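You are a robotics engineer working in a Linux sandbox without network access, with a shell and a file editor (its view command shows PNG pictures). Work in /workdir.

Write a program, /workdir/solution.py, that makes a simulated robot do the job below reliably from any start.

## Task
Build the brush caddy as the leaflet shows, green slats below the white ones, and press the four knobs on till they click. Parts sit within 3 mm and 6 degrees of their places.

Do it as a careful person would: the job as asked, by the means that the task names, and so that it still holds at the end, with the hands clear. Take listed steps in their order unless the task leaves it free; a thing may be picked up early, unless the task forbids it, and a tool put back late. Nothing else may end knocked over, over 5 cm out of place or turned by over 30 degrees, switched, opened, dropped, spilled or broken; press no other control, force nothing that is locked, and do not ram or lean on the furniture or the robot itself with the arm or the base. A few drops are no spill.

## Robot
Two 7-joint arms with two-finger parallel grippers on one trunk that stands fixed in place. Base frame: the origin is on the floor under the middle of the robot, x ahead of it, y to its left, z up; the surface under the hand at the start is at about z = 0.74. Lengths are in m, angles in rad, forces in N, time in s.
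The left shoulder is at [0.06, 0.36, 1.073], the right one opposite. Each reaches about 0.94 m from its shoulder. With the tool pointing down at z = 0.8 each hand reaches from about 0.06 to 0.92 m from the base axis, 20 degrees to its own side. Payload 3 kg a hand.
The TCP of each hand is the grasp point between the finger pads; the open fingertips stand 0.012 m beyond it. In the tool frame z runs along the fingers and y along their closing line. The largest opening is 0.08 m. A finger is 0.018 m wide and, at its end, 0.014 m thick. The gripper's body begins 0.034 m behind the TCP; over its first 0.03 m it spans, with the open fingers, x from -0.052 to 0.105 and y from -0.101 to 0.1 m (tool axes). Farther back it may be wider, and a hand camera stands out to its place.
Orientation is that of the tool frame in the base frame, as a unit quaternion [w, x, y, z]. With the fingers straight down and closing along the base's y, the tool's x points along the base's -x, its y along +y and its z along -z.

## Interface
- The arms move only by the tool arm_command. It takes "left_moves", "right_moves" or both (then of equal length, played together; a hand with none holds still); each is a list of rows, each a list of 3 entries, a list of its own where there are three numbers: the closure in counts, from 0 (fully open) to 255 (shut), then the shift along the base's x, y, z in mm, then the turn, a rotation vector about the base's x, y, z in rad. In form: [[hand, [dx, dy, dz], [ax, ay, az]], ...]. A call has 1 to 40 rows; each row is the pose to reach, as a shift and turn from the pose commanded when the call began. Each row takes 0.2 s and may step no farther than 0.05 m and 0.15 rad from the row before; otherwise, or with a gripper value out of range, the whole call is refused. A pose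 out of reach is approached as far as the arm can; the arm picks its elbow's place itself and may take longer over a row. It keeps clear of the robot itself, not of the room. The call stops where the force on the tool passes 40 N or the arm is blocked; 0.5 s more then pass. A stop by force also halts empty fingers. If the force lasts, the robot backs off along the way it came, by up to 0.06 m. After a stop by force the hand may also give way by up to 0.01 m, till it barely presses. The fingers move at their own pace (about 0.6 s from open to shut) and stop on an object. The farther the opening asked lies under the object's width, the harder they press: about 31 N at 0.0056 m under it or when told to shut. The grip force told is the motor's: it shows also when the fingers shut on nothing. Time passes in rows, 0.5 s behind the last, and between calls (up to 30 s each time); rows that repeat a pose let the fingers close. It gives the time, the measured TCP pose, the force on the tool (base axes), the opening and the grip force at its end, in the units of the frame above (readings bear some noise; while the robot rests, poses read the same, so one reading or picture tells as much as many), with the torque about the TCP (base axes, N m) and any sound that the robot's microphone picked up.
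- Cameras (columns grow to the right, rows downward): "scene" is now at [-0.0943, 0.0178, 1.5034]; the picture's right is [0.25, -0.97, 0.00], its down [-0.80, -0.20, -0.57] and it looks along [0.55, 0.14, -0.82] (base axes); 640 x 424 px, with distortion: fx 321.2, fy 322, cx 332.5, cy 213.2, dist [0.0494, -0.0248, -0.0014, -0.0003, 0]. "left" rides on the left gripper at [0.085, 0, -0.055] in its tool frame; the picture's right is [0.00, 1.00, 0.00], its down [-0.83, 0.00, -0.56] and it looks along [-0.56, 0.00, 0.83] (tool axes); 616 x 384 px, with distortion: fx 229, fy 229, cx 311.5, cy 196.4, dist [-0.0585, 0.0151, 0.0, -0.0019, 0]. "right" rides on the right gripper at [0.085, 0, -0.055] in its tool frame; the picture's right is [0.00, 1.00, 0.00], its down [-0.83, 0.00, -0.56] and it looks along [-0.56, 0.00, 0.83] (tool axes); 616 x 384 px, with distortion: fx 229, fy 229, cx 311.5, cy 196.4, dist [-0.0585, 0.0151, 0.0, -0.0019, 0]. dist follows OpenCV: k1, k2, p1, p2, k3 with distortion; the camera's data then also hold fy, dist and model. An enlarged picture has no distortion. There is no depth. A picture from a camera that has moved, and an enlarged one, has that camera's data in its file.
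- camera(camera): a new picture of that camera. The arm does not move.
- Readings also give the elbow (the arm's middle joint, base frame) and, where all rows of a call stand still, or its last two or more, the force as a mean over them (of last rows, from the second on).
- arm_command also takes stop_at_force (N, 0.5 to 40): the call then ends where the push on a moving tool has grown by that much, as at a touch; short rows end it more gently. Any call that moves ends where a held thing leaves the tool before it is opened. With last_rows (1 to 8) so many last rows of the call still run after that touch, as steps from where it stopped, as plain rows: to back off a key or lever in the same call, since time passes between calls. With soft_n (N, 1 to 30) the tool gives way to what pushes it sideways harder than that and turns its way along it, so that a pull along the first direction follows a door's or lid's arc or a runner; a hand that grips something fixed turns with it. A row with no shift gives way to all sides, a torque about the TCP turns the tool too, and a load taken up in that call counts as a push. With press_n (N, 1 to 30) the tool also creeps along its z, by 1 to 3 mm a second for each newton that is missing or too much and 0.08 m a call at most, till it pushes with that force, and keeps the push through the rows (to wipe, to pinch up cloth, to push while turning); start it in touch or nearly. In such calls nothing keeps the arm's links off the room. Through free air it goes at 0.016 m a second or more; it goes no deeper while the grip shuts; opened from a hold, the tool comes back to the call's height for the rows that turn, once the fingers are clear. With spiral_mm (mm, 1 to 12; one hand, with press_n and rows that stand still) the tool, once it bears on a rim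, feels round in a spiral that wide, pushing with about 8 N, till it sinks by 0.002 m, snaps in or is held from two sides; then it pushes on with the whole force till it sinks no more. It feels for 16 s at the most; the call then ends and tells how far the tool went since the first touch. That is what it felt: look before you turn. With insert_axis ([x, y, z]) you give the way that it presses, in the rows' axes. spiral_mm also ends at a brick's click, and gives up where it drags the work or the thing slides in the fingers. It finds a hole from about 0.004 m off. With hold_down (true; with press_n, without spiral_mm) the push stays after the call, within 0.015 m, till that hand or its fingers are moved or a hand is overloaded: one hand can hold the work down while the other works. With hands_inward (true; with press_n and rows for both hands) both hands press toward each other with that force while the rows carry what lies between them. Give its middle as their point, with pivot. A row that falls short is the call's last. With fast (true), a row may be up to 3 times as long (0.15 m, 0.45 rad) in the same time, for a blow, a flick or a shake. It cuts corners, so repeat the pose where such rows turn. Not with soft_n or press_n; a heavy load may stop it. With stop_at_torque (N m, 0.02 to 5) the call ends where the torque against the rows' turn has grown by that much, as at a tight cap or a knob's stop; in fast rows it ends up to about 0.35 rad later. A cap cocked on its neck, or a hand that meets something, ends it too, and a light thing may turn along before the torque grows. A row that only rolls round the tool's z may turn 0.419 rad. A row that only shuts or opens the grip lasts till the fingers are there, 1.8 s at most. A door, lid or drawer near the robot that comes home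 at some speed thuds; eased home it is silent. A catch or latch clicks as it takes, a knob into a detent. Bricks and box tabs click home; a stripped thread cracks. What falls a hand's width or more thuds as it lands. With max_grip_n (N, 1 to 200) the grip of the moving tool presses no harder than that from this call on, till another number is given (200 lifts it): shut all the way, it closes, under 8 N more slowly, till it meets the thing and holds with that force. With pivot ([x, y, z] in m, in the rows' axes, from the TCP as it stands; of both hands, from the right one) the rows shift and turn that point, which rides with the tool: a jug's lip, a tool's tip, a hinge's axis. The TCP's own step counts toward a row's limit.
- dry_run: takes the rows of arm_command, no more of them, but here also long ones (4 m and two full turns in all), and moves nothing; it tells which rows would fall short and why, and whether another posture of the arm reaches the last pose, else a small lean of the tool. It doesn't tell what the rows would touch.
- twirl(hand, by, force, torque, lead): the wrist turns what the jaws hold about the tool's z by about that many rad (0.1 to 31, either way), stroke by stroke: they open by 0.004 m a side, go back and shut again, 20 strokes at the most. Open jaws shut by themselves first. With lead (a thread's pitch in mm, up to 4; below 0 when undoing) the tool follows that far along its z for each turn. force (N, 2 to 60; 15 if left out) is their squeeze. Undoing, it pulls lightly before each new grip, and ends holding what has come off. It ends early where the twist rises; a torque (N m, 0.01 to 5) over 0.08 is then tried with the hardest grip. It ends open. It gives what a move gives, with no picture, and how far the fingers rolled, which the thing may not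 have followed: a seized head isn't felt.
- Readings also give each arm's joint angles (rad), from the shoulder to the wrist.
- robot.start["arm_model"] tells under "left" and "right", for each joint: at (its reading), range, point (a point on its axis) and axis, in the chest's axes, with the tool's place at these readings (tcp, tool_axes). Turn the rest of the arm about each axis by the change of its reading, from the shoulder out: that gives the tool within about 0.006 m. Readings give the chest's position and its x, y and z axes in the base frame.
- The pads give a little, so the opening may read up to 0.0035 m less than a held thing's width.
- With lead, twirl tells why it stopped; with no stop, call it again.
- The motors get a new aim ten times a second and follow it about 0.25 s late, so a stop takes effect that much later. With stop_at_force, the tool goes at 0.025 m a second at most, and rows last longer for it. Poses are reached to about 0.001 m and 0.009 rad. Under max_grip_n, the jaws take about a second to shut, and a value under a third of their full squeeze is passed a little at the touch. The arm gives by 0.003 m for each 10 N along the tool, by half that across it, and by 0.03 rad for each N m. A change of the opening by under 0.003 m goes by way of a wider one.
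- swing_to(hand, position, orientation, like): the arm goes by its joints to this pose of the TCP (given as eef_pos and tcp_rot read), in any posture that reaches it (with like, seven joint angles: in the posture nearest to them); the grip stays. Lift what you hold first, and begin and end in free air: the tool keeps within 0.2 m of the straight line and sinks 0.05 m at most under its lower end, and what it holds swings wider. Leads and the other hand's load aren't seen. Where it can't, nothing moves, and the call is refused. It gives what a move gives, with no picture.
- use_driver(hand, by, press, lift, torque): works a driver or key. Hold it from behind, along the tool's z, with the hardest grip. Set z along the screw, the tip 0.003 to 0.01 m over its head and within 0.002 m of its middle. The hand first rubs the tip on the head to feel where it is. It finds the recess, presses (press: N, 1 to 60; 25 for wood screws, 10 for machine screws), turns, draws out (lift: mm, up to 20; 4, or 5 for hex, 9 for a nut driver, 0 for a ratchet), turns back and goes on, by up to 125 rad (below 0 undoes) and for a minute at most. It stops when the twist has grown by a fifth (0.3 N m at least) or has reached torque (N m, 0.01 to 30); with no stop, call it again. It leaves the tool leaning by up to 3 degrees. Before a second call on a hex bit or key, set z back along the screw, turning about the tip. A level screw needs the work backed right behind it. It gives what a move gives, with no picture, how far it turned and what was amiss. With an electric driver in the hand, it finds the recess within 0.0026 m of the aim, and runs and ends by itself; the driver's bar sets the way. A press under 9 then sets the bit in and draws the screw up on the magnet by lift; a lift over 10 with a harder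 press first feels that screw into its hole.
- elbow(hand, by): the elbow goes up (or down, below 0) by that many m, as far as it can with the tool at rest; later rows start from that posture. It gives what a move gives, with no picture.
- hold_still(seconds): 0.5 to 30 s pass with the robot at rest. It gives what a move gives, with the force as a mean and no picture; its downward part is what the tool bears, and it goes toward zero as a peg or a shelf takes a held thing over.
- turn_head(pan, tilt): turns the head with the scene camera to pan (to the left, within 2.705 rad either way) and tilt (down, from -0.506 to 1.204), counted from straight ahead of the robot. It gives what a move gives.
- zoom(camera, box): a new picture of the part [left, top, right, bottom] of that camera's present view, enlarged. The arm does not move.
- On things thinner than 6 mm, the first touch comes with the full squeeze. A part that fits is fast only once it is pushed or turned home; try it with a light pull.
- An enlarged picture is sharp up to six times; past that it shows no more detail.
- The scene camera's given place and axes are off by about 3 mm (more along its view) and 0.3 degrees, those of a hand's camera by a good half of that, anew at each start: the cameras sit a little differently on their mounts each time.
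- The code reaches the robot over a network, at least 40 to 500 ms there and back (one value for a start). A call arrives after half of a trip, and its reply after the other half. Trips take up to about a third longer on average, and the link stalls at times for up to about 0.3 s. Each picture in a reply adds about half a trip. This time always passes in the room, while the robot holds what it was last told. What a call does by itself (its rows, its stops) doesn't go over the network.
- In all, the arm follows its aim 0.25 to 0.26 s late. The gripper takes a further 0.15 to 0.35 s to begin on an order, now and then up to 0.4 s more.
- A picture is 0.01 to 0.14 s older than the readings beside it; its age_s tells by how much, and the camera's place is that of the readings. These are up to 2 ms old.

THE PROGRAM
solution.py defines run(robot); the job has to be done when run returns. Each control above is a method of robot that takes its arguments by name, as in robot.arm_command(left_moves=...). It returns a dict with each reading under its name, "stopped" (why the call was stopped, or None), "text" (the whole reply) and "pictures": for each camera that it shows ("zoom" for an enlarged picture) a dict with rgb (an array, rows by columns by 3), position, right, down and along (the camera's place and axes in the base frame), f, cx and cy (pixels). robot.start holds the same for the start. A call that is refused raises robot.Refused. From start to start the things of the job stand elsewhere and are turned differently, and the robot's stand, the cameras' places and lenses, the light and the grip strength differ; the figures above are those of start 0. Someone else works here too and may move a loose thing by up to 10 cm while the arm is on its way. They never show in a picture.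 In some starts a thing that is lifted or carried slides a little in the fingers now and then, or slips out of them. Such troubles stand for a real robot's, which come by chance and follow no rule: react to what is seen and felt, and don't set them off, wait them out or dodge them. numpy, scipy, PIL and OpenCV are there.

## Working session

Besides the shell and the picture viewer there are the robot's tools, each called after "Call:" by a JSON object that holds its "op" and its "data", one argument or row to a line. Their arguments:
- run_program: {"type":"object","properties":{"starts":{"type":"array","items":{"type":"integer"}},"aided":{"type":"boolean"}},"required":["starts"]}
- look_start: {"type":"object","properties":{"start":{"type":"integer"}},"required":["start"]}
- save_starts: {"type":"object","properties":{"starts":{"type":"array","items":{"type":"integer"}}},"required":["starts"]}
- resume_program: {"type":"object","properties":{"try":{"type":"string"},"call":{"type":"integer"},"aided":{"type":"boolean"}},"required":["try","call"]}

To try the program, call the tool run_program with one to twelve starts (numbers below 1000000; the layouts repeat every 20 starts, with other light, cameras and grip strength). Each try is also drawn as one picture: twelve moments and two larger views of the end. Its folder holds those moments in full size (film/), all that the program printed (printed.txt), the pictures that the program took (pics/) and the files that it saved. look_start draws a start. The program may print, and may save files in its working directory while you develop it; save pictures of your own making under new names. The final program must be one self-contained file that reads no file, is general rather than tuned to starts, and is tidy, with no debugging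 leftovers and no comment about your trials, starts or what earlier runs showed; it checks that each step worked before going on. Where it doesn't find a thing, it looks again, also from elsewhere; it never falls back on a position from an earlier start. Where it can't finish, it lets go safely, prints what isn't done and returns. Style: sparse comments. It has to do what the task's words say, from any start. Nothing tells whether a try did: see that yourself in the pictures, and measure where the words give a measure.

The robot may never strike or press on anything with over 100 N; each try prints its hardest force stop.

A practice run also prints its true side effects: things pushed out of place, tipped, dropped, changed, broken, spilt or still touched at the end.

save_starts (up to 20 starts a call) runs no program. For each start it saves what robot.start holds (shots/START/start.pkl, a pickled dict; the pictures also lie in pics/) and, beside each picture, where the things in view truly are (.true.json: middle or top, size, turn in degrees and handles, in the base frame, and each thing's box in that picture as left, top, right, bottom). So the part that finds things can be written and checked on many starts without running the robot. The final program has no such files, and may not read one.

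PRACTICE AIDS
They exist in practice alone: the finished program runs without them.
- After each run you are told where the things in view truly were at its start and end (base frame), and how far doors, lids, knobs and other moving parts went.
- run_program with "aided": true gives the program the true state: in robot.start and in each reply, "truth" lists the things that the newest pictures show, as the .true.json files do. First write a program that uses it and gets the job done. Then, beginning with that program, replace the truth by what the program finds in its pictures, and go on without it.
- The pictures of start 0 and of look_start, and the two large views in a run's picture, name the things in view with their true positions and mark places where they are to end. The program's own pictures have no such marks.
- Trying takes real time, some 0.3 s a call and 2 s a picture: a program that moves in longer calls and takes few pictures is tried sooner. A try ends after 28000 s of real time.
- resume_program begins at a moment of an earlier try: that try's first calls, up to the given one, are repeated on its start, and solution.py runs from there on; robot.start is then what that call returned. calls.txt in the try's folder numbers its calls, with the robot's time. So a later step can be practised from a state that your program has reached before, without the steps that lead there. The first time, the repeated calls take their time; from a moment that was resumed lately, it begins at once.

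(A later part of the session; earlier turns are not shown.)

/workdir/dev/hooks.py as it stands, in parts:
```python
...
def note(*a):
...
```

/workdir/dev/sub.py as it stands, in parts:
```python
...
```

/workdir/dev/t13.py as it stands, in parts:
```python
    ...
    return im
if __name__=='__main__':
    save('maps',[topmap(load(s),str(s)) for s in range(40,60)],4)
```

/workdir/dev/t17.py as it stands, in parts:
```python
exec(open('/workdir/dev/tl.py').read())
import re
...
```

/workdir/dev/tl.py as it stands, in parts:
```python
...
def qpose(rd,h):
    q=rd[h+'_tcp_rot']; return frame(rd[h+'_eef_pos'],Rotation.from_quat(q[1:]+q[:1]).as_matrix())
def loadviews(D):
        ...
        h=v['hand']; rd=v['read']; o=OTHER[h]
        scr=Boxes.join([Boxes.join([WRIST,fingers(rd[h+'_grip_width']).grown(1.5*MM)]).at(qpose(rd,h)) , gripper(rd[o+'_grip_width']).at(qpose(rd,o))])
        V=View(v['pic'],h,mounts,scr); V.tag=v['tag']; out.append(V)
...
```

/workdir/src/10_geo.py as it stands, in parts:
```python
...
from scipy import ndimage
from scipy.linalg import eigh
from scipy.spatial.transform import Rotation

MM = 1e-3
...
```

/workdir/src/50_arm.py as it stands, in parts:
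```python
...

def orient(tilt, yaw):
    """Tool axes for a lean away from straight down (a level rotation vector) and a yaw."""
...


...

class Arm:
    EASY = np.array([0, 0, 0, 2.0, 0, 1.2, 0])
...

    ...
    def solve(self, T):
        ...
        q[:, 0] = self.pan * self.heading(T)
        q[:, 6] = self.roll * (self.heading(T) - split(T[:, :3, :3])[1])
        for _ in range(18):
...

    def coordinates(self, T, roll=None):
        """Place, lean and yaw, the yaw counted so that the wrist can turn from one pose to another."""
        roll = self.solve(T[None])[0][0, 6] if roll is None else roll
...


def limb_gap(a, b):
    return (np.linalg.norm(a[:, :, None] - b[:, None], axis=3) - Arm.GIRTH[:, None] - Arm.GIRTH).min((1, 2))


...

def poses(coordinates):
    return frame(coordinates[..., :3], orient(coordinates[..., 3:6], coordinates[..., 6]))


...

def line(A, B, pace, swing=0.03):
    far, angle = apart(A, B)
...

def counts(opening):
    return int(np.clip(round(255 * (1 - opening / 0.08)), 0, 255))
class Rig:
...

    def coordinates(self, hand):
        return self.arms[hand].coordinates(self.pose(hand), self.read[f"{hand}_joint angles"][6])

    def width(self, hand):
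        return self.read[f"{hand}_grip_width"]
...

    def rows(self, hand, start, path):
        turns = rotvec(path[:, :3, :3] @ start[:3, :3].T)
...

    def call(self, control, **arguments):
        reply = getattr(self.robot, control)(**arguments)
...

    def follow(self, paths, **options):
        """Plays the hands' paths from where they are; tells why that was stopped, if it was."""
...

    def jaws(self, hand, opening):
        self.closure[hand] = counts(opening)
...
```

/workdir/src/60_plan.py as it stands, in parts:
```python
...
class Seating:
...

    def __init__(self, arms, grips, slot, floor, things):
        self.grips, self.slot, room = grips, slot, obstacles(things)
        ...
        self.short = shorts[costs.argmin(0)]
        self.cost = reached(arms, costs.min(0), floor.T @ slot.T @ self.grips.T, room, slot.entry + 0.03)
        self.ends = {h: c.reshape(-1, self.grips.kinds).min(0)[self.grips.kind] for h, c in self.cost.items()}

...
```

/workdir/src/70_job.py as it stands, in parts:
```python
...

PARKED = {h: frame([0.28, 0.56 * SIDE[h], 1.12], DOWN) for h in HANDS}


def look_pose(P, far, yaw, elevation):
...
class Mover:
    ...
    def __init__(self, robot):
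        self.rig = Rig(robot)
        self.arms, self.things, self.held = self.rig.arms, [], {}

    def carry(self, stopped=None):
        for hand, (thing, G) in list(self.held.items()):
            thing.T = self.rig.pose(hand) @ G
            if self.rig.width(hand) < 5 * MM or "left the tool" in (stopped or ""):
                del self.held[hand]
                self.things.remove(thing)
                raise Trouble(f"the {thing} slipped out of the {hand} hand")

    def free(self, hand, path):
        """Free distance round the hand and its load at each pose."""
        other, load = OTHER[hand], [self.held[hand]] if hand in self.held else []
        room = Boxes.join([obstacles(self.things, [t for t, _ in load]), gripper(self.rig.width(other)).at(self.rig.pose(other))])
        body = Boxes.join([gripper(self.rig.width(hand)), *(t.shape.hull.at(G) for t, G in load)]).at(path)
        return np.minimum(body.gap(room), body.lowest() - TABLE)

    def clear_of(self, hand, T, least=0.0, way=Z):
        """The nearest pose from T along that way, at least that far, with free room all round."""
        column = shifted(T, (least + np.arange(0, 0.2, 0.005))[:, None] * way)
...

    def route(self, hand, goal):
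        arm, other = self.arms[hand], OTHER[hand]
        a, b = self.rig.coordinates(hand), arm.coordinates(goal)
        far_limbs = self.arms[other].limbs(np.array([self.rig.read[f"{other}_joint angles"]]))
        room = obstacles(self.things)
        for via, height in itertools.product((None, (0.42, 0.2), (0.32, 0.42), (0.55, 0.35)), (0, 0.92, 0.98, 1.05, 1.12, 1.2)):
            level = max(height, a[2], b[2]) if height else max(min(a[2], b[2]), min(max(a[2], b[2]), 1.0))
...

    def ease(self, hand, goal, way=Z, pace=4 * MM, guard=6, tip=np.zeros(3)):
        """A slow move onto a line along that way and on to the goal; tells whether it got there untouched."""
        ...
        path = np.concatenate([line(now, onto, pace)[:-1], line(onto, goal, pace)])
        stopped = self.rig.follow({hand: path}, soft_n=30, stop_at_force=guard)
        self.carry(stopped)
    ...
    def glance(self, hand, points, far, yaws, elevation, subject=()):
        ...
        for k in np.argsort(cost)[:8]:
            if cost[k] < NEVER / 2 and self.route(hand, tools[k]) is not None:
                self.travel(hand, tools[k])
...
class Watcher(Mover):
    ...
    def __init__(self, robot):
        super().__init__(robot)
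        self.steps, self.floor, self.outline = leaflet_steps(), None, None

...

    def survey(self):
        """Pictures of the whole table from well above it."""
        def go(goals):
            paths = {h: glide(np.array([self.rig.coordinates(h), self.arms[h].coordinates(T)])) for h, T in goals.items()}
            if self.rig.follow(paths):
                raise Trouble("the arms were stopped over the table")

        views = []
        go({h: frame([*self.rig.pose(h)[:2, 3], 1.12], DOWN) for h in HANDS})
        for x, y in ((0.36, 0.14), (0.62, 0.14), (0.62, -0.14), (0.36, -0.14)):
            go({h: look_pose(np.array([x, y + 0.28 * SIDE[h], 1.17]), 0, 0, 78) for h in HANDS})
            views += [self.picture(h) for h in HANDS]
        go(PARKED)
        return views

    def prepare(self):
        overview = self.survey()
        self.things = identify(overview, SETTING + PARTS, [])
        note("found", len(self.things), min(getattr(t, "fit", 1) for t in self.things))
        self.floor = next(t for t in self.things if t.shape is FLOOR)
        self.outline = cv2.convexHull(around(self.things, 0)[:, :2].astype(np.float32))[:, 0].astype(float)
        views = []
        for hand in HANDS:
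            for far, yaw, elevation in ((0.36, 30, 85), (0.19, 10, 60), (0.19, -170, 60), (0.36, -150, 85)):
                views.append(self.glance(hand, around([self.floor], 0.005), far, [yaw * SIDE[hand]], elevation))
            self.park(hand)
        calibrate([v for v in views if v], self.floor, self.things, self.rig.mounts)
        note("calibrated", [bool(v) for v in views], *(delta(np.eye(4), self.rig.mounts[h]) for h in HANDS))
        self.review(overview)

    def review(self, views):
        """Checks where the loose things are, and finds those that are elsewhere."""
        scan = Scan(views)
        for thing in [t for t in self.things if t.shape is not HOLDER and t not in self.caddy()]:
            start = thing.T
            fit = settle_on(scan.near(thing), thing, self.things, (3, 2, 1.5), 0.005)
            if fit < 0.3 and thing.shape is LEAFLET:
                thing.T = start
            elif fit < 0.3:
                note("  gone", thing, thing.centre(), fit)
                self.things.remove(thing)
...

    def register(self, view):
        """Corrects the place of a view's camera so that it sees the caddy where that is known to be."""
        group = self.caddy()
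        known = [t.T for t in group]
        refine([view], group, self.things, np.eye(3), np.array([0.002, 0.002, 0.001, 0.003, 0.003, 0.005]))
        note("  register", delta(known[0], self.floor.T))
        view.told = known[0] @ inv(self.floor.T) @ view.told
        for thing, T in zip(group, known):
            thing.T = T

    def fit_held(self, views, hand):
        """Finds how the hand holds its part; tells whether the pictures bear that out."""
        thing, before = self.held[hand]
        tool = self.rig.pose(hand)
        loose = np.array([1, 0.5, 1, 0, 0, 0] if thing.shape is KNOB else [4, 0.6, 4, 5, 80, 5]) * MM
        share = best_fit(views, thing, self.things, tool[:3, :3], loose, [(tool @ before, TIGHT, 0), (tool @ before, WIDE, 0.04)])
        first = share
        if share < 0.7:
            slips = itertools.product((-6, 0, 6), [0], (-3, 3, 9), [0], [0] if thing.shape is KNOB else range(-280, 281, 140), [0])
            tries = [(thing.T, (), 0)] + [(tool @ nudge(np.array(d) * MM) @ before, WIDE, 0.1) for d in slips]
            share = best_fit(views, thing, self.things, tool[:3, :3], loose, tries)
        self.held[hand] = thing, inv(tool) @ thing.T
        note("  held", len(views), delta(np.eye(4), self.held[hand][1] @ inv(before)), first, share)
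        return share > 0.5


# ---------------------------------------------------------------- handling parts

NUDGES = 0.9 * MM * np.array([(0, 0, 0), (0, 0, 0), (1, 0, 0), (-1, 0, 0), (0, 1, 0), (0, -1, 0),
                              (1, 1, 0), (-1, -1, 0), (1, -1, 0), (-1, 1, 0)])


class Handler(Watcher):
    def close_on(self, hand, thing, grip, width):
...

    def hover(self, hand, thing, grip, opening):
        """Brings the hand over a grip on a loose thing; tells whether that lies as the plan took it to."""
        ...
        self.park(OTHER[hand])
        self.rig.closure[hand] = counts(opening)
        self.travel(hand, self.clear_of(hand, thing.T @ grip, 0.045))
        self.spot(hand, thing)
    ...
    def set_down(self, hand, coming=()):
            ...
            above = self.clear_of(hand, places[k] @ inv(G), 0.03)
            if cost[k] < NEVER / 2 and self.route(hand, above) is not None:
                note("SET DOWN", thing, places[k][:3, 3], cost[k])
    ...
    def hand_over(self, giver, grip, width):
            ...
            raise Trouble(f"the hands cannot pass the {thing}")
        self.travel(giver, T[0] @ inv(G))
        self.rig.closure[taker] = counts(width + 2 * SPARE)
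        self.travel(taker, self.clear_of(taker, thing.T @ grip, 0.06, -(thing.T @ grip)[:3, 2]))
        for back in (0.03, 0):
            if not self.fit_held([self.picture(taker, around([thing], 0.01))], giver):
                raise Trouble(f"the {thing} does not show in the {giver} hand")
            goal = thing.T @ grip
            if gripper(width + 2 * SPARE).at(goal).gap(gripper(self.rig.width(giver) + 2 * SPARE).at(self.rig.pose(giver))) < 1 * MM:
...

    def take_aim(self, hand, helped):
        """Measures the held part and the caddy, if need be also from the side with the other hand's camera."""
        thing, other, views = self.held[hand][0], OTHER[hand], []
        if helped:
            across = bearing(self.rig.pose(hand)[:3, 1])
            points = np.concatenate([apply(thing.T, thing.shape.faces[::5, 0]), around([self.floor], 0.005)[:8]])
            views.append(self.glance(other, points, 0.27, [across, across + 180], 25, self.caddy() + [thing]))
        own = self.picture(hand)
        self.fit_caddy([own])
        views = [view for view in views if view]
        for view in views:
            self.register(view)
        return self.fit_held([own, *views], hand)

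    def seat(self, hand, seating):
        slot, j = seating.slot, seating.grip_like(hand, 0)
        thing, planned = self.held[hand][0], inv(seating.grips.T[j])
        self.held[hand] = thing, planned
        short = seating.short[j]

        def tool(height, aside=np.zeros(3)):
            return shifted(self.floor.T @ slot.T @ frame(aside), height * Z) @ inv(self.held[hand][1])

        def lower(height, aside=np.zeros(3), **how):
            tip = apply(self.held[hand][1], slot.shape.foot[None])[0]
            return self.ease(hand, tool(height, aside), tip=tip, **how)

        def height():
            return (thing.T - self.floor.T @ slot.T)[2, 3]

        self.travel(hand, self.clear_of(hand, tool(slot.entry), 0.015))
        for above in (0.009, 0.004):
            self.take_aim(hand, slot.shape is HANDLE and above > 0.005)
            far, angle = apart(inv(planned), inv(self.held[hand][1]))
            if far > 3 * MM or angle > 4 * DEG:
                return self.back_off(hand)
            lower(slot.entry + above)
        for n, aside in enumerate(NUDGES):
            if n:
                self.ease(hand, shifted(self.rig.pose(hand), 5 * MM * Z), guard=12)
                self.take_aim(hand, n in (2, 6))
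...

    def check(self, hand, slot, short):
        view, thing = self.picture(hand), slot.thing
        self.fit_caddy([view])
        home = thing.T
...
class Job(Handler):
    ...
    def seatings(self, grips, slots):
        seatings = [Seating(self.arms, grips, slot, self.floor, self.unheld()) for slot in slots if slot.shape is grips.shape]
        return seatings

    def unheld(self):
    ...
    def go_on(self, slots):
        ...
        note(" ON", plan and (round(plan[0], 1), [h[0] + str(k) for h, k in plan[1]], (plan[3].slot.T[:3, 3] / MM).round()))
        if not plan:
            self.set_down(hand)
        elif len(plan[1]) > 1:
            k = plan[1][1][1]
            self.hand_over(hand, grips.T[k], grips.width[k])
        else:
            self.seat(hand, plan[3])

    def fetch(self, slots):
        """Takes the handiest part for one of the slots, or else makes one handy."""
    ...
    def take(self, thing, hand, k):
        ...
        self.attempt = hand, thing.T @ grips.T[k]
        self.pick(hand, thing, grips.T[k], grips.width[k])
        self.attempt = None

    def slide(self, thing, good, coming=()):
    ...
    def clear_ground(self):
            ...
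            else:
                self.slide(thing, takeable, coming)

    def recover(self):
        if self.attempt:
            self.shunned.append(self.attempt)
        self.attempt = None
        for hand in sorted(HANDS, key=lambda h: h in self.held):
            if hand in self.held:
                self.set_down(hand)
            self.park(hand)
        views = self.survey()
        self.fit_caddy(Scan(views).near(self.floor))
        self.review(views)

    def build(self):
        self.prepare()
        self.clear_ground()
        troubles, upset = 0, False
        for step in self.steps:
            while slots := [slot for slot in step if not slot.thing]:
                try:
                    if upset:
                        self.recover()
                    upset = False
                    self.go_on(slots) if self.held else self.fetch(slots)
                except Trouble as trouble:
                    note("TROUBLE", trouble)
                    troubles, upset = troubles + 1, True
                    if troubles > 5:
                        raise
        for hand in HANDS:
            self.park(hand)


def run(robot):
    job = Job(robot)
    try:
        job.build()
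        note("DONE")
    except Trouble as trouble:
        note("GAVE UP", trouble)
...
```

```bash
cd /workdir; grep -h "seated" runs/017_start*/log.txt | sed -E 's/^ *([0-9.]+) c[0-9]+ p[0-9]+ +seated/\1/; s/ +/ /g; s/\[ /[/g' | paste - - - -d'|'
```

```text
137.6 d[-0.1 -0.2 -0. ] r[-0. -0.1 0.4] 0.87|197.7 d[-0.2 0. 0.2] r[-0. 0. -0.4] 0.98|243.8 d[-0.1 -0.2 0. ] r[-0.1 -0. 0.2] 0.95
297.5 d[-0. -0. -0.7] r[-0. -0. -0.1] 0.97|398.6 d[0.1 0.3 -0.5] r[-0. -0. -0.2] 0.99|489.0 d[-0. 0.2 0.3] r[-0. 0. -0.1] 0.95
534.6 d[-0. -0. 14.9] r[0. 0. -0.] 0.21|655.0 d[-0. 0.1 46. ] r[-0. 0. -0.1] 0.24|740.9 d[-0.1 0.2 0.9] r[-0. 0.1 -0. ] 0.99
810.6 d[0.1 -0.3 -0.2] r[0. -0. -0.2] 0.91|920.9 d[-0. -0.1 0.2] r[0. 0. -0.] 0.97|1028.4 d[-0. 0.3 -0.1] r[-0. 0. -0.3] 0.96
1070.4 d[-0.4 -0.1 1.6] r[0.1 -0. 0. ] 0.87|1116.8 d[0. 0. -0.1] r[0. 0. -0.2] 0.93|170.8 d[-0.2 0.6 0.8] r[-0.2 0.1 -0.2] 0.89
233.3 d[-0.1 -0.1 0.2] r[-0. 0.1 0.3] 0.84|283.3 d[0.5 -0.2 1.5] r[-0.1 0.1 -0.3] 0.91|361.4 d[0.2 -0.1 0.9] r[-0.2 0. 0.1] 0.88
420.0 d[0.4 0.3 -0.5] r[-0. -0. -0.3] 0.94|464.2 d[0. -0.2 0.2] r[0. -0. -0.4] 0.99|146.5 d[0.4 -0.2 -0.8] r[-0. 0. 0.3] 0.97
192.5 d[-0. -0. -0.3] r[-0.1 0.1 0.7] 0.83|237.5 d[-0. -0.4 -0.1] r[-0.2 -0.1 -0.1] 0.88|343.9 d[0.1 -0.1 -0.6] r[0. 0. -0.3] 0.89
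406.8 d[0.9 -0.1 0.5] r[0. -0.1 0.1] 0.95|528.2 d[-0.1 -0.1 -0.1] r[0. 0. 0.1] 0.94|779.0 d[0.1 0.1 -0. ] r[-0. 0. -0.5] 0.92
864.0 d[0. 0. 0.] r[-0. -0. 0.] 0.00|959.1 d[-0. 0.2 0.7] r[-0. -0.1 -0. ] 0.95|1033.6 d[-0. -0.2 0.1] r[0. 0. 0.2] 0.98
198.7 d[0.3 0.1 -0. ] r[-0.1 0. -0.4] 0.93|253.2 d[-0.2 -0.3 -0.2] r[-0.2 -0.1 0. ] 0.97|316.7 d[-0.1 -0.1 0.9] r[0.1 -0.1 0. ] 0.90
492.4 d[0.1 0.8 -0.6] r[-0.2 0. 0. ] 0.84|545.9 d[0.1 -0.1 -0. ] r[0. 0. 0.2] 0.96|621.9 d[0. 0.3 -0.6] r[-0. -0. -0.] 0.98
159.4 d[0.1 -0. -1.4] r[0. 0.1 0.3] 0.89|207.3 d[0.2 -0.1 0.1] r[-0.1 0. -0.3] 0.83|262.6 d[0.1 -0. -0.6] r[-0.2 0. -0.2] 0.85
320.2 d[-0. -0. -0.9] r[0. -0.1 0.3] 0.83|364.9 d[-0.2 0. -1.4] r[-0. 0. 0.2] 0.99|406.2 d[0.2 -0.2 -0.6] r[0. 0. 0.] 0.95
463.0 d[0.1 -0.3 0.9] r[0. -0. -0.5] 0.78|564.5 d[0.1 -0.1 -0.6] r[0. -0. -0.5] 0.92|618.6 d[0.1 -0.3 0.3] r[0. 0. -0.3] 0.91
703.6 d[0.4 -0.2 0.3] r[0. 0.1 0.3] 0.98|798.1 d[-0.1 -0.1 -0.3] r[0. 0. 0.2] 0.93|157.5 d[-0. -0.1 -0.1] r[-0. -0. 0.3] 0.92
218.0 d[-0.1 -0.6 -0.3] r[-0.1 0. 0.4] 0.92|266.7 d[-0.1 0.1 1.3] r[-0.1 0.2 0.3] 0.93|347.7 d[-0.1 -0. 0.4] r[-0.1 -0.2 -0.3] 0.86
400.1 d[-0. 0.2 -0.7] r[-0. 0.1 0.2] 0.99|482.3 d[-0.5 0.2 -0.6] r[-0. -0. 0.3] 0.99|
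```

```bash
cd /workdir; cp -r src /tmp/src_v2
python3 - <<'E'
exec(open('/workdir/dev/sub.py').read())
sub('10','from scipy.linalg import eigh\n','from scipy.linalg import eigh\nfrom scipy.sparse.csgraph import dijkstra\n')
s=open('src/50_arm.py').read()
a=s.index('def orient('); b=s.index('class Arm:')
s=s[:a]+'''def yaw_of(R):
    """The tool's turn about the vertical, its lean aside."""
    tilt = unit(np.cross(-Z, R[..., 2])) * np.arccos(np.clip(-R[..., 2:, 2], -1, 1))
    flat = rot(-tilt) @ R @ DOWN
    return np.arctan2(flat[..., 1, 0], flat[..., 0, 0])


'''+s[b:]
s=s.replace("split(T[:, :3, :3])[1])","yaw_of(T[:, :3, :3]))")
a=s.index('\n    def coordinates(self, T, roll=None)'); b=s.index('\n\ndef limb_gap')
s=s[:a]+s[b:]
a=s.index('def poses(coordinates)'); b=s.index('def line(A, B')
s=s[:a]+s[b:]
a=s.index('    def coordinates(self, hand)'); b=s.index('    def width(self, hand)')
s=s[:a]+'''    def posture(self, hand):
        return np.array(self.read[f"{hand}_joint angles"])

    def limbs(self, hand):
        return self.arms[hand].limbs(self.posture(hand)[None])

'''+s[b:]
a=s.index('    def rows(self, hand, start, path)'); b=s.index('    def call(self')
s=s[:a]+s[b:]
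a=s.index('    def follow(self, paths'); b=s.index('    def jaws(self')
s=s[:a]+'''    def follow(self, hand, path, **options):
        """Plays a path from where the hand is; tells why that was stopped, if it was."""
        start, stopped = shifted(self.pose(hand), -self.scatter[hand]), None
        for k in range(0, len(path), 40):
            if not stopped:
                some = path[k:k + 40]
                shifts, turns = (some - start)[:, :3, 3] / MM, rotvec(some[:, :3, :3] @ start[:3, :3].T)
                rows = [[self.closure[hand], d.tolist(), a.tolist()] for d, a in zip(shifts, turns)]
                stopped, start = self.call("arm_command", **{f"{hand}_moves": rows}, **options), some[-1]
        miss = (self.pose(hand) - path[-1])[:3, 3]  # half of a slow move's miss is chance and must not be corrected
        self.scatter[hand] = miss / 2 * ("soft_n" in options and not stopped and np.linalg.norm(miss) < 1.5 * MM)
        return stopped

    def swing(self, hand, T, posture):
        """Goes to a pose by the joints, or else by rows along the same way."""
        *v, w = Rotation.from_matrix(T[:3, :3]).as_quat().tolist()
        self.scatter[hand] = np.zeros(3)
        try:
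            return self.call("swing_to", hand=hand, position=T[:3, 3].tolist(), orientation=[w, *v], like=posture.tolist())
        except self.robot.Refused as refusal:
            note("  REFUSED", hand, T[:3, 3], refusal)
            path = self.arms[hand].forward(between(self.posture(hand), posture, 0.03))[0]
            path = shifted(path, (self.pose(hand) - path[0])[:3, 3] * np.linspace(1, 0, len(path))[:, None])
            return self.follow(hand, path)

'''+s[b:]
s=s.replace('''def counts(opening)''','''def between(a, b, step):
    return np.linspace(a, b, int(np.abs(b - a).max() / step) + 3)


def counts(opening)''')
open('src/50_arm.py','w').write(s)

s=open('src/70_job.py').read()
a=s.index('    def carry(self'); b=s.index('    def free(self')
s=s[:a]+'''    def carry(self, stopped=None):
        for hand, (thing, G) in self.held.items():
            thing.T = self.rig.pose(hand) @ G
            if self.rig.width(hand) < 5 * MM or "left the tool" in (stopped or ""):
                self.held.clear()
                self.lose(thing)
                raise Trouble(f"the {thing} slipped out of the {hand} hand")

    def lose(self, thing):
        self.things.remove(thing)
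        self.lost.append(thing)

    def body(self, hand):
        load = [thing.shape.hull.at(G) for h, (thing, G) in self.held.items() if h == hand]
        return Boxes.join([gripper(self.rig.width(hand)), *load])

'''+s[b:]
s=s.replace("self.arms, self.things, self.held = self.rig.arms, [], {}","self.arms, self.things, self.lost, self.held = self.rig.arms, [], [], {}")
a=s.index('    def free(self'); b=s.index('    def clear_of(')
s=s[:a]+'''    def free(self, hand, path):
        """Free distance round the hand and its load at each pose."""
        other, load = OTHER[hand], [thing for h, (thing, _) in self.held.items() if h == hand]
        room = Boxes.join([obstacles(self.things, load), gripper(self.rig.width(other)).at(self.rig.pose(other))])
        body = self.body(hand).at(path)
        return np.minimum(body.gap(room), body.lowest() - TABLE)

'''+s[b:]
a=s.index('    def route(self'); b=s.index('    def ease(self')
s=s[:a]+'''    def margins(self, hand, postures):
        """The tool's poses, and the room to spare round the hand, the forearm and between the arms."""
        path, limbs = self.arms[hand].forward(postures)[0], self.arms[hand].limbs(postures)
        return path, np.stack([self.free(hand, path) - BERTH + 3 * MM, limb_room(limbs, obstacles(self.things)),
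                               limb_gap(limbs, self.rig.limbs(OTHER[hand]))], 1)

    def route(self, hand, goal):
        """The quickest chain of free swings (pose, posture) to the goal, or None."""
        ends, outward = np.array([self.rig.pose(hand), goal]), SIDE[hand] * Y
        stops = [*ends, PARKED[hand], *(frame([x, y * SIDE[hand], 1.1], rot(Z * yaw * SIDE[hand]) @ DOWN)
                                        for x, y in ((0.45, 0.05), (0.5, 0.4)) for yaw in (-2, -0.5, 1))]
        for T in ends:
            stops += [shifted(T, d) for d in (*np.outer((0.04, 0.08, 0.13, 0.19, 0.27), Z), -0.07 * T[:3, 2],
                                              0.07 * (Z - T[:3, 2]), 0.12 * outward, 0.12 * (outward + Z))]
        stops = np.array(stops)
        postures, play = self.arms[hand].solve(stops)
        postures[0], play[0] = self.rig.posture(hand), 1
        spare = self.margins(hand, postures)[1]
        least = np.minimum(spare[:2].min(0) - [2 * MM, 5 * MM, 5 * MM], 0)
        usable = (play > 0.05) & (spare >= least).all(1)
        if not usable[1] or (spare[1] < [-4 * MM, -0.01, -0.01]).any():
            return None

        def passable(i, j):
            path, spare = self.margins(hand, between(postures[i], postures[j], 0.03))
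            P, chord = path[:, :3, 3], unit((stops[j] - stops[i])[:3, 3])
            afield = np.linalg.norm(P[:, None, :2] - ends[:, :2, 3], axis=2).min(1) > 0.04
            return ((spare >= least).all() and np.linalg.norm(P - P[0] - np.outer((P - P[0]) @ chord, chord), axis=1).max() < 0.16
                    and P[:, 2].min() > P[[0, -1], 2].min() - 0.03 and (self.body(hand).at(path).lowest()[afield] > CRUISE).all())

        times, tried = 1.2 + 1.6 * np.abs(postures[:, None] - postures).max(2), {}
        times[~usable], times[:, ~usable] = np.inf, np.inf
        while (before := dijkstra(times, indices=0, return_predecessors=True)[1])[1] >= 0:
            chain = [1]
            while chain[0]:
                chain.insert(0, before[chain[0]])
            for leg in zip(chain, chain[1:]):
                if not tried.setdefault(leg, leg in tried or passable(*leg)):
                    times[leg] = np.inf
                    break
            else:
                return [(stops[k], postures[k]) for k in chain[1:]]
        return None

    def travel(self, hand, goal, may_ask=True):
        far, angle = apart(self.rig.pose(hand), goal)
        if far < 0.01 and angle < 0.05:
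            return
        self.back_off(hand)
        legs = self.route(hand, goal)
        if not legs and may_ask and OTHER[hand] not in self.held:
            self.travel(OTHER[hand], PARKED[OTHER[hand]], False)
            legs = self.route(hand, goal)
        if not legs:
            raise Trouble(f"the {hand} hand has no free way")
        for T, posture in legs:
            stopped = self.rig.swing(hand, T, posture)
            self.carry(stopped)
            far, angle = apart(self.rig.pose(hand), T)
            note("  swing", hand, T[:3, 3], "off", far / MM, angle / DEG, "dq", np.abs(posture - self.rig.posture(hand)).max())
            if stopped or far > 0.012 or angle > 0.08:
                raise Trouble(f"the {hand} hand did not get through")

'''+s[b:]
s=s.replace("self.rig.follow({hand: path}, ","self.rig.follow(hand, path, ")
s=s.replace("PARKED = {h: frame([0.28, 0.56 * SIDE[h], 1.12], DOWN) for h in HANDS}\n","PARKED = {h: frame([0.28, 0.56 * SIDE[h], 1.12], DOWN) for h in HANDS}\nCRUISE = TABLE + 0.095\n")
s=s.replace('''        far_limbs = self.arms[other].limbs(np.array([self.rig.read[f"{other}_joint angles"]]))
        cost += tight(limb_gap(self.arms[hand].limbs(self.arms[hand].solve(tools)[0]), far_limbs), 0.03, 0.08)
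''','''        cost += tight(limb_gap(self.arms[hand].limbs(self.arms[hand].solve(tools)[0]), self.rig.limbs(other)), 0.03, 0.08)
''')
s=s.replace("self.route(hand, tools[k]) is not None","self.route(hand, tools[k])").replace("self.route(hand, above) is not None","self.route(hand, above)")
open('src/70_job.py','w').write(s)
E
grep -n "orient\|split(\|glide\|coordinates" src/*.py
```

```text
src/30_view.py:32:        r, g, b = cv2.split((self.image / cast).astype(np.float32))
src/40_find.py:40:                own, bare, seen = cv2.split(cv2.warpPerspective(maps, H, CELLS[::-1], flags=cv2.INTER_LINEAR | cv2.WARP_INVERSE_MAP))
src/50_arm.py:160:            return self.call("swing_to", hand=hand, position=T[:3, 3].tolist(), orientation=[w, *v], like=posture.tolist())
src/70_job.py:188:            paths = {h: glide(np.array([self.rig.coordinates(h), self.arms[h].coordinates(T)])) for h, T in goals.items()}
```

```bash
cd /workdir; python3 - <<'E'
exec(open('/workdir/dev/sub.py').read())
sub('70','''        times, tried = 1.2 + 1.6 * np.abs(postures[:, None] - postures).max(2), {}''','''        times, good = 1.2 + 1.6 * np.abs(postures[:, None] - postures).max(2), set()''')
sub('70','''                if not tried.setdefault(leg, leg in tried or passable(*leg)):
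                    times[leg] = np.inf
                    break
''','''                if leg not in good and not passable(*leg):
                    times[leg] = np.inf
                    break
                good.add(leg)
''')
s=open('src/70_job.py').read()
def put(start,end,new):
    global s
    a=s.index(start); b=s.index(end,a); s=s[:a]+new+s[b:]
s=s.replace("self.steps, self.floor, self.outline = leaflet_steps(), None, None","self.steps, self.floor, self.outline, self.surveys = leaflet_steps(), None, None, 0")
put('    def survey(self)','    def register(self','''    def survey(self):
        """Pictures of the whole table from well above it, each time from other places."""
        views, aside = [], 0.04 * np.sin(self.surveys * np.array([2.4, 1.3]))
        self.surveys += 1
        for hand in HANDS:
            self.park(OTHER[hand])
            for x, y in np.array([(0.36, 0.42), (0.62, 0.42), (0.62, 0.14), (0.36, 0.14)]) + aside:
                self.travel(hand, look_pose(np.array([x, y * SIDE[hand], 1.17]), 0, 0, 78))
                views.append(self.picture(hand))
        return views

    def inspect(self, P):
        """Closer pictures of the table round a point."""
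        hand = HANDS[int(P[1] < 0)]
        self.park(OTHER[hand])
        points = np.r_[P[:2], TABLE + 0.03] + CORNERS * [0.13, 0.13, 0.03]
        views = [self.glance(hand, points, 0.27, [yaw * SIDE[hand]], elevation) for yaw, elevation in ((-150, 70), (-50, 60), (50, 70))]
        return [view for view in views if view]

    def prepare(self):
        overview = []
        while not self.things or self.missing() and self.surveys % 2:
            overview += self.survey()
            self.things = identify(overview, SETTING + PARTS, [])
            note("found", len(self.things), min(getattr(t, "fit", 1) for t in self.things))
        self.floor = next((t for t in self.things if t.shape is FLOOR), None)
        if not self.floor:
            self.things = []
            raise Trouble("the caddy's floor is not in sight")
        self.outline = cv2.convexHull(around(self.things, 0)[:, :2].astype(np.float32))[:, 0].astype(float)
        views = []
        for hand in HANDS[::-1]:
            self.park(OTHER[hand])
            for far, yaw, elevation in ((0.36, 30, 85), (0.19, 10, 60), (0.19, -170, 60), (0.36, -150, 85)):
                views.append(self.glance(hand, around([self.floor], 0.005), far, [yaw * SIDE[hand]], elevation))
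        calibrate([v for v in views if v], self.floor, self.things, self.rig.mounts)
        note("calibrated", [bool(v) for v in views], *(delta(np.eye(4), self.rig.mounts[h]) for h in HANDS))
        self.review(overview)

    def review(self, views):
        """Checks where the loose things are, and finds those that are elsewhere."""
        scan, doubtful = Scan(views), []
        for thing in [t for t in self.things if t.shape is not HOLDER and t not in self.caddy()]:
            start = thing.T
            thing.fit = settle_on(scan.near(thing), thing, self.things, (3, 2, 1.5), 0.005)
            if thing.fit < 0.3 and thing.shape is LEAFLET:
                thing.T = start
            elif thing.fit < 0.6 and thing.shape is not LEAFLET:
                note("  doubtful", thing, thing.centre(), thing.fit)
                doubtful.append(thing)
        self.things = [t for t in self.things if t not in doubtful]
        if self.missing():
            found = identify(views, self.missing(), self.things)
            note("  found", *(f"{t} {t.centre().round(3)} {t.T[2, :3].round(1)} {t.fit:.2f};" for t in found))
            self.things += found
        for thing in sorted(doubtful, key=lambda t: -t.fit):
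            if thing.fit > 0.3 and not clash(thing, self.things) and (thing.shape, thing.colour) in [m[:2] for m in self.missing()]:
                self.things.append(thing)
        note("  missing", [(s.name, c, n) for s, c, n in self.missing()])

    def spot(self, hand, thing, margin=0.01):
        """Fits a loose thing to a close view."""
        views, start = [self.picture(hand, around([thing], margin))], thing.T
        loose = np.array([0.005, 0.005, 0, 0, 0, 0.2 * (thing.shape is not KNOB)])
        tries = [(start, TIGHT, 0)] + [(start @ turn(Z, yaw), WIDE, 0.02) for yaw in range(0, 360, 90 if thing.shape is POST else 360)]
        share = best_fit(views, thing, self.things, np.eye(3), loose, tries)
        fit = settle_on(views, thing, self.things, TIGHT[1:], 0.002)
        note("  spot", thing, share, fit, delta(start, thing.T))
        if fit < 0.35 and (share < 0.55 or fit < 0.05):  # in the hand's shadow white looks grey
            self.lose(thing)
            raise Trouble(f"the {thing} is not where it was")

    def move_caddy(self, T):
        change = T @ inv(self.floor.T)
        for thing in self.caddy():
            thing.T = change @ thing.T

    def caddy_fit(self, views, T, reaches=WIDE):
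        self.move_caddy(T)
        refine(views, self.caddy(), self.things, np.eye(3), np.array([0.003, 0.003, 0, 0, 0, 0.02]) * reaches[0] / 4, reaches)
        edges, colour = support(views, self.caddy(), self.things, np.eye(3), FLAT)
        note("  caddy", delta(T, self.floor.T), edges, colour)
        return edges, self.floor.T

    def track_caddy(self, view):
        start = self.floor.T
        if self.caddy_fit([view], start)[0] < 0.35 and self.caddy_fit([view], start, (10, 7, *WIDE))[0] < 0.25:
            self.move_caddy(start)
            raise Trouble("the caddy is not where it was")

    def find_caddy(self, views):
        scan, start = Scan(views), self.floor.T
        fits = [self.caddy_fit(scan.near(self.floor), start)]
        for guess in scan.candidates(FLOOR, "wood", [], 3) if fits[0][0] < 0.45 else ():
            T = min(guess.T @ FLOOR.same, key=lambda T: apart(T, start)[1])
            fits.append(self.caddy_fit(scan.near(guess), T, (10, 7, *WIDE)))
        edges, T = max(fits, key=lambda fit: fit[0])
        self.move_caddy(T)
        if edges < 0.25:
            raise Trouble("the caddy is not in sight")

''')
put('    def register(self','# ---------------------------------------------------------------- handling','''    def register(self, view):
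        """Corrects the place of a view's camera so that it sees the caddy where that is known to be."""
        known = self.floor.T
        refine([view], self.caddy(), self.things, np.eye(3), np.array([0.002, 0.002, 0.001, 0.003, 0.003, 0.005]))
        note("  register", delta(known, self.floor.T))
        view.told = known @ inv(self.floor.T) @ view.told
        self.move_caddy(known)

    def has_slid(self, views, hand, anyway=False):
        """Tells whether the held part has clearly slid in the fingers; if so, or anyway, measures how it is held now."""
        thing, before = self.held[hand]
        tool, turning = self.rig.pose(hand), thing.shape is not KNOB
        steady = best_fit(views, thing, self.things, tool[:3, :3], np.array([0.4, 0.4, 0.4, 3, 3, 3]) * MM, [(tool @ before, TIGHT[1:], 0)])
        share = steady
        if anyway or steady < 0.85:
            slips = itertools.product((0, -6, 6), [0], (0, -5, 6, 12, 18), [0], (0, -140, 140, -280, 280)[:5 if turning else 1], [0])
            tries = [(tool @ nudge(np.array(d) * MM) @ before, WIDE, 0.04 * any(d)) for d in slips]
            loose = np.array([4, 0.6, 4, 5 * turning, 80 * turning, 5 * turning]) * MM
            share = best_fit(views, thing, self.things, tool[:3, :3], loose, [(tool @ before, TIGHT, 0), *tries])
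        slid = share > steady + 0.15
        note("  held", len(views), delta(np.eye(4), inv(tool) @ thing.T @ inv(before)), steady, share, "SLID" * int(slid))
        if share < 0.4:
            raise Trouble(f"the {thing} does not show in the {hand} hand")
        if slid or anyway and share > 0.6:
            self.held[hand] = thing, inv(tool) @ thing.T
        self.carry()
        return slid


''')
put('NUDGES = ','class Handler','''WIGGLES = np.array([(2.2, 0.9), (-2.2, 2.2), (3.5, -2.8)]) * MM


''')
s=s.replace('''        self.rig.closure[hand] = counts(opening)
        self.travel(hand, self.clear_of(hand, thing.T @ grip, 0.045))''','''        self.open(hand, opening)
        self.travel(hand, self.clear_of(hand, thing.T @ grip, 0.045))''')
s=s.replace('''    def hover(self''','''    def open(self, hand, opening):
        self.back_off(hand)
        if counts(opening) != self.rig.closure[hand]:
            self.rig.jaws(hand, opening)

    def hover(self''')
s=s.replace('''        self.rig.closure[taker] = counts(width + 2 * SPARE)
''','''        self.open(taker, width + 2 * SPARE)
''')
s=s.replace('''            if not self.fit_held([self.picture(taker, around([thing], 0.01))], giver):
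                raise Trouble(f"the {thing} does not show in the {giver} hand")
''','''            self.has_slid([self.picture(h, around([thing], 0.01)) for h in HANDS], giver)
''')
s=s.replace('''        self.travel(giver, T[0] @ inv(G))
''','''        self.park(taker)
        self.travel(giver, T[0] @ inv(G))
''')
put('    def take_aim(self','    def check(self','''    def take_aim(self, hand, helped):
        """Measures the caddy and checks the held part, if need be also from the side with the other hand's camera."""
        thing, other, own = self.held[hand][0], OTHER[hand], self.picture(hand)
        self.track_caddy(own)
        if self.has_slid([own], hand) or helped:
            across = bearing(self.rig.pose(hand)[:3, 1])
            points = np.concatenate([apply(thing.T, thing.shape.faces[::5, 0]), around([self.floor], 0.005)[:8]])
            side = self.glance(other, points, 0.27, [across, across + 180], 25, self.caddy() + [thing])
            if side:
                self.register(side)
                self.has_slid([own, side], hand, anyway=True)

    def wiggle(self, hand, slot, size):
        """Circles under light pressure, so that the part finds its way past a rim."""
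        a = np.arange(8) * np.pi / 4
        loop = np.vstack([np.column_stack([np.cos(a), np.sin(a)]) * size, [0, 0]]) @ (self.floor.T @ slot.T)[:3, :2].T
        self.carry(self.rig.follow(hand, shifted(self.rig.pose(hand), loop), press_n=3, insert_axis=[0, 0, -1]))

    def insert(self, hand, slot, short):
        """Lowers the part from over its slot; tells whether it went in."""
        thing, depth = self.held[hand][0], short or -2 * MM

        def height():
            return (thing.T - self.floor.T @ slot.T)[2, 3]

        def sink(to, pace, guard):
            return height() < to + MM or self.ease(hand, shifted(self.rig.pose(hand), (to - height()) * Z), Z, pace, guard)

        def clicked():
            return "snap" in self.rig.heard or "click" in self.rig.heard

        self.rig.heard = ""
        for size in [*WIGGLES, None]:
            if sink(max(slot.entry - 0.018, depth), 1.2 * MM, 3):
                sink(depth, 2.5 * MM, 4)
            note("  down", height() / MM, "of", short / MM, self.rig.force(hand), np.array(self.rig.read[f"{hand}_torque"]), self.rig.heard)
            if height() > short + 3 * MM:
                self.has_slid([self.picture(hand)], hand)
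            if slot.shape is KNOB and height() < 6 * MM:
                sink(height() - 8 * MM, 1 * MM, 8 if clicked() else 22)
                note("  pressed", height() / MM, self.rig.force(hand), self.rig.heard)
            if clicked() if slot.shape is KNOB else height() < short + 3 * MM:
                return True
            if size is not None:
                self.wiggle(hand, slot, size)
                note("  wiggled", height() / MM, self.rig.force(hand), self.rig.heard)
        return False

    def seat(self, hand, seating):
        slot, j = seating.slot, seating.grip_like(hand, 0)
        thing, planned = self.held[hand][0], seating.grips.T[j]
        self.held[hand] = thing, inv(planned)

        def tool(above):
            return shifted(self.floor.T @ slot.T, (slot.entry + above) * Z) @ inv(self.held[hand][1])

        self.park(OTHER[hand])
        self.travel(hand, self.clear_of(hand, tool(0), 0.015))
        for again in (False, True):
            for above, helped in ((0.008, again or slot.shape is HANDLE), (0.003, False)):
                self.take_aim(hand, helped)
                far, angle = apart(planned, inv(self.held[hand][1]))
                if far > 3 * MM or angle > 4 * DEG:
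                    return self.back_off(hand)
                self.ease(hand, tool(above), pace=2.5 * MM, guard=4, tip=apply(self.held[hand][1], slot.shape.foot[None])[0])
            note("  aimed", int(again), delta(tool(above), self.rig.pose(hand)))
            if self.insert(hand, slot, seating.short[j]):
                slot.thing, thing.T = thing, self.floor.T @ slot.T
                self.let_go(hand)
                return self.check(hand, slot, seating.short[j])
            self.back_off(hand, (tool(0.012) - self.rig.pose(hand))[2, 3])
        raise Trouble(f"the {thing} does not go in")

''')
s=s.replace("self.fit_caddy([view])","self.track_caddy(view)")
put('    def recover(self)','def run(robot)','''    def recover(self):
        for hand in sorted(HANDS, key=lambda h: h in self.held):
            if hand in self.held:
                self.set_down(hand)
            self.park(hand)
        if self.floor:
            views = self.survey()
            self.find_caddy(views)
            for thing in self.lost:
                views += self.inspect(thing.centre())
            self.review(views)
            self.lost = [t for t in self.lost if (t.shape, t.colour) in [m[:2] for m in self.missing()]]

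    def persist(self, action):
        """Repeats an action till it tells that it is done, taking stock after each trouble."""
        troubles, upset = 0, False
        for _ in range(40):
            try:
                if upset:
                    self.recover()
                upset, self.attempt = False, None
                if action():
                    return
            except Trouble as trouble:
                note("TROUBLE", trouble)
                self.shunned += [self.attempt] if self.attempt else []
                troubles, upset, self.attempt = troubles + 1, True, None
                if troubles > 6:
                    raise
        raise Trouble("the work does not get on")

    def advance(self, slots):
        self.go_on(slots) if self.held else self.fetch(slots)
        return any(slot.thing for slot in slots)

    def build(self):
        self.persist(self.prepare)
        self.persist(self.clear_ground)
        for step in self.steps:
            while slots := [slot for slot in step if not slot.thing]:
                self.persist(lambda: self.advance(slots))
        for hand in HANDS:
            self.park(hand)


''')
s=s.replace('''        self.review(overview)

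''','''        self.review(overview)
        return True

''')
s=s.replace('''                self.slide(thing, takeable, coming)
''','''                self.slide(thing, takeable, coming)
        return True
''')
s=s.replace('''        self.pick(hand, thing, grips.T[k], grips.width[k])
        self.attempt = None
''','''        self.pick(hand, thing, grips.T[k], grips.width[k])
''')
s=s.replace('''        seatings = [Seating(self.arms, grips, slot, self.floor, self.unheld()) for slot in slots if slot.shape is grips.shape]
        return seatings
''','''        return [Seating(self.arms, grips, slot, self.floor, self.unheld(), self.doubt) for slot in slots if slot.shape is grips.shape]
''')
s=s.replace('''        if not plan:
            self.set_down(hand)
        elif len(plan[1]) > 1:
            k = plan[1][1][1]
            self.hand_over(hand, grips.T[k], grips.width[k])
        else:
            self.seat(hand, plan[3])
''','''        if not plan:
            return self.set_down(hand)
        _, chain, _, seating = plan
        self.attempt = chain[-1][0], self.floor.T @ seating.slot.T @ grips.T[seating.grip_like(*chain[-1])]
        if len(chain) > 1:
            self.hand_over(hand, grips.T[chain[1][1]], grips.width[chain[1][1]])
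        else:
            self.seat(hand, seating)
''')
open('src/70_job.py','w').write(s)
sub('60','def __init__(self, arms, grips, slot, floor, things):','def __init__(self, arms, grips, slot, floor, things, doubt):')
sub('60','''        self.cost = reached(arms, costs.min(0), floor.T @ slot.T @ self.grips.T, room, slot.entry + 0.03)
''','''        tools = floor.T @ slot.T @ self.grips.T
        self.cost = {h: c + doubt(h, tools) for h, c in reached(arms, costs.min(0), tools, room, slot.entry + 0.03).items()}
''')
E
cat > dev/sim.py <<'E'
# kinematic dry run of the executive: python3 dev/sim.py S..  (S = 40..59); no pictures, no contacts
import sys,glob,pickle,time,traceback
exec(open('/workdir/dev/tl.py').read()); exec(compile(open('/workdir/src/70_job.py').read(),'70_job','exec'))
LOG=[]
def note(*a): LOG.append(f"{BOT.t:7.1f} "+' '.join(f'{x:.2f}' if isinstance(x,float) else str(x) for x in a))
class Bot:
    class Refused(Exception): pass
    def __init__(s,start):
        s.start=start; s.t=0; s.r=dict(start); s.want={}; s.arms=None
    def put(s,h,T,q=None):
        if q is None: q=s.arms[h].solve(T[None])[0][0]
        x,y,z,w=Rotation.from_matrix(T[:3,:3]).as_quat(); s.r.update({h+'_eef_pos':T[:3,3].copy(),h+'_tcp_rot':[w,x,y,z],h+'_joint angles':q})
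    def reply(s,dt,stopped=None,**k): s.t+=dt+0.3; return dict(s.r,stopped=stopped,clock=s.t,heard=k.get('heard',''))
    def hold_still(s,seconds): return s.reply(seconds+0.5)
    def swing_to(s,hand,position,orientation,like):
        dq=np.abs(np.array(like)-s.r[hand+'_joint angles']).max()
        s.put(hand,frame(position,Rotation.from_quat(orientation[1:]+orientation[:1]).as_matrix()),np.array(like)); return s.reply(0.6+1.6*dq)
    def arm_command(s,**k):
        h=next(x for x in HANDS if x+'_moves' in k); rows=k[h+'_moves']; c,d,a=rows[-1]; T=qpose(s.r,h); stopped=None; heard=''
        assert len(rows)<=40
        d=np.array(d)*MM; caller=[f.name for f in traceback.extract_stack()]
        if k.get('stop_at_force')==3 and 'insert' not in caller: d[2]+=3.5*MM; stopped='touch'
        if 'insert' in caller:
            if k.get('stop_at_force') in (8,22): d*=0; heard='snap'
        s.put(h,frame(T[:3,3]+d,rot(np.array(a))@T[:3,:3]))
        if s.arms[h].solve(qpose(s.r,h)[None])[1][0]<0: note('OUT OF REACH',caller[-5:])
        s.r[h+'_grip_width']=s.want[h] if c==255 else 0.08*(1-c/255)
        return s.reply(0.2*len(rows)+0.5,stopped,heard=heard)
class V: pass
Rig.picture=lambda self,hand,points=None:(self.settle(),setattr(BOT,'t',BOT.t+0.5),V())[2]
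def best_fit(views,thing,things,axes,loose,tries): thing.T=tries[0][0]; return 0.9
def settle_on(views,thing,things,*a):
    if rng.random()<0.5 and not rack_of(thing,things) and thing.shape is not HANDLE: thing.T=shifted(thing.T,np.r_[rng.normal(0,0.3*MM,2),0])
    return 0.9
refine=calibrate=lambda *a:None
support=lambda *a:(0.9,0.9)
class Scan:
    def __init__(s,v): pass
    def near(s,t): return []
Watcher.register=lambda s,v:None
_close=Handler.close_on
def close_on(self,hand,thing,grip,width): BOT.want[hand]=width-0.5*MM; _close(self,hand,thing,grip,width)
Handler.close_on=close_on
_route=Mover.route
def route(self,hand,goal):
    t=time.time(); r=_route(self,hand,goal); ROUTES.append((time.time()-t,len(r) if r else 0))
    if not r:
        note('  noroute',hand,goal[:3,3],[f.name for f in traceback.extract_stack()][-4:-1]); global FAIL
        FAIL=(self.rig.read.copy(),[(t.shape.name,t.colour,t.T) for t in self.things],{h:(self.things.index(t),G) for h,(t,G) in self.held.items()},hand,goal)
        pickle.dump(FAIL,open(f'/tmp/fail{S}.pkl','wb'))
    return r
Mover.route=route
if __name__=='__main__':
  for arg in sys.argv[1:]:
    S=int(arg)%20+40; rng=np.random.default_rng(int(arg)); LOG.clear(); ROUTES=[]; BOT=Bot(rec(S)['start']); t0=time.time()
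    def identify(views,wanted,known):
        if known: return []
        th=load(S)
        if int(arg)>=60:
            for t in th:
                if t.shape is not RACK and not rack_of(t,th) and t.shape not in (HANDLE,HOLDER): t.T=shifted(t.T,np.r_[rng.normal(0,1*MM,2),0])
        return th
    job=Job(BOT); BOT.arms=job.arms
    try: job.build(); end='DONE'
    except Trouble as e: end='GAVE UP '+str(e)
    except Exception: end=traceback.format_exc()
    open(f'/tmp/sim{arg}.txt','w').write('\n'.join(LOG)); R=np.array(ROUTES); n=lambda w:sum(w in l for l in LOG)
    print(arg,end,f"t={BOT.t:.0f} cpu={time.time()-t0:.0f} routes {len(R)} max {R[:,0].max():.1f}s legs {R[:,1].mean():.1f} none {n('noroute')} trouble {n('TROUBLE')} meet {n('meeting')} drag {n('DRAG')} down {n('SET DOWN')} oor {n('OUT OF')}",flush=True)
E
export OMP_NUM_THREADS=1 OPENBLAS_NUM_THREADS=1; (python3 dev/sim.py 40 48 & python3 dev/sim.py 44 54; wait)
```

```text
44 DONE t=1135 cpu=36 routes 99 max 0.1s legs 1.5 none 0 trouble 0 meet 7 drag 1 down 0 oor 0
40 DONE t=1207 cpu=39 routes 104 max 0.2s legs 1.5 none 0 trouble 0 meet 7 drag 3 down 0 oor 0
54 DONE t=1039 cpu=28 routes 93 max 0.1s legs 1.5 none 0 trouble 0 meet 4 drag 0 down 0 oor 0
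48 DONE t=1104 cpu=35 routes 97 max 0.3s legs 1.5 none 0 trouble 0 meet 6 drag 0 down 0 oor 0
```

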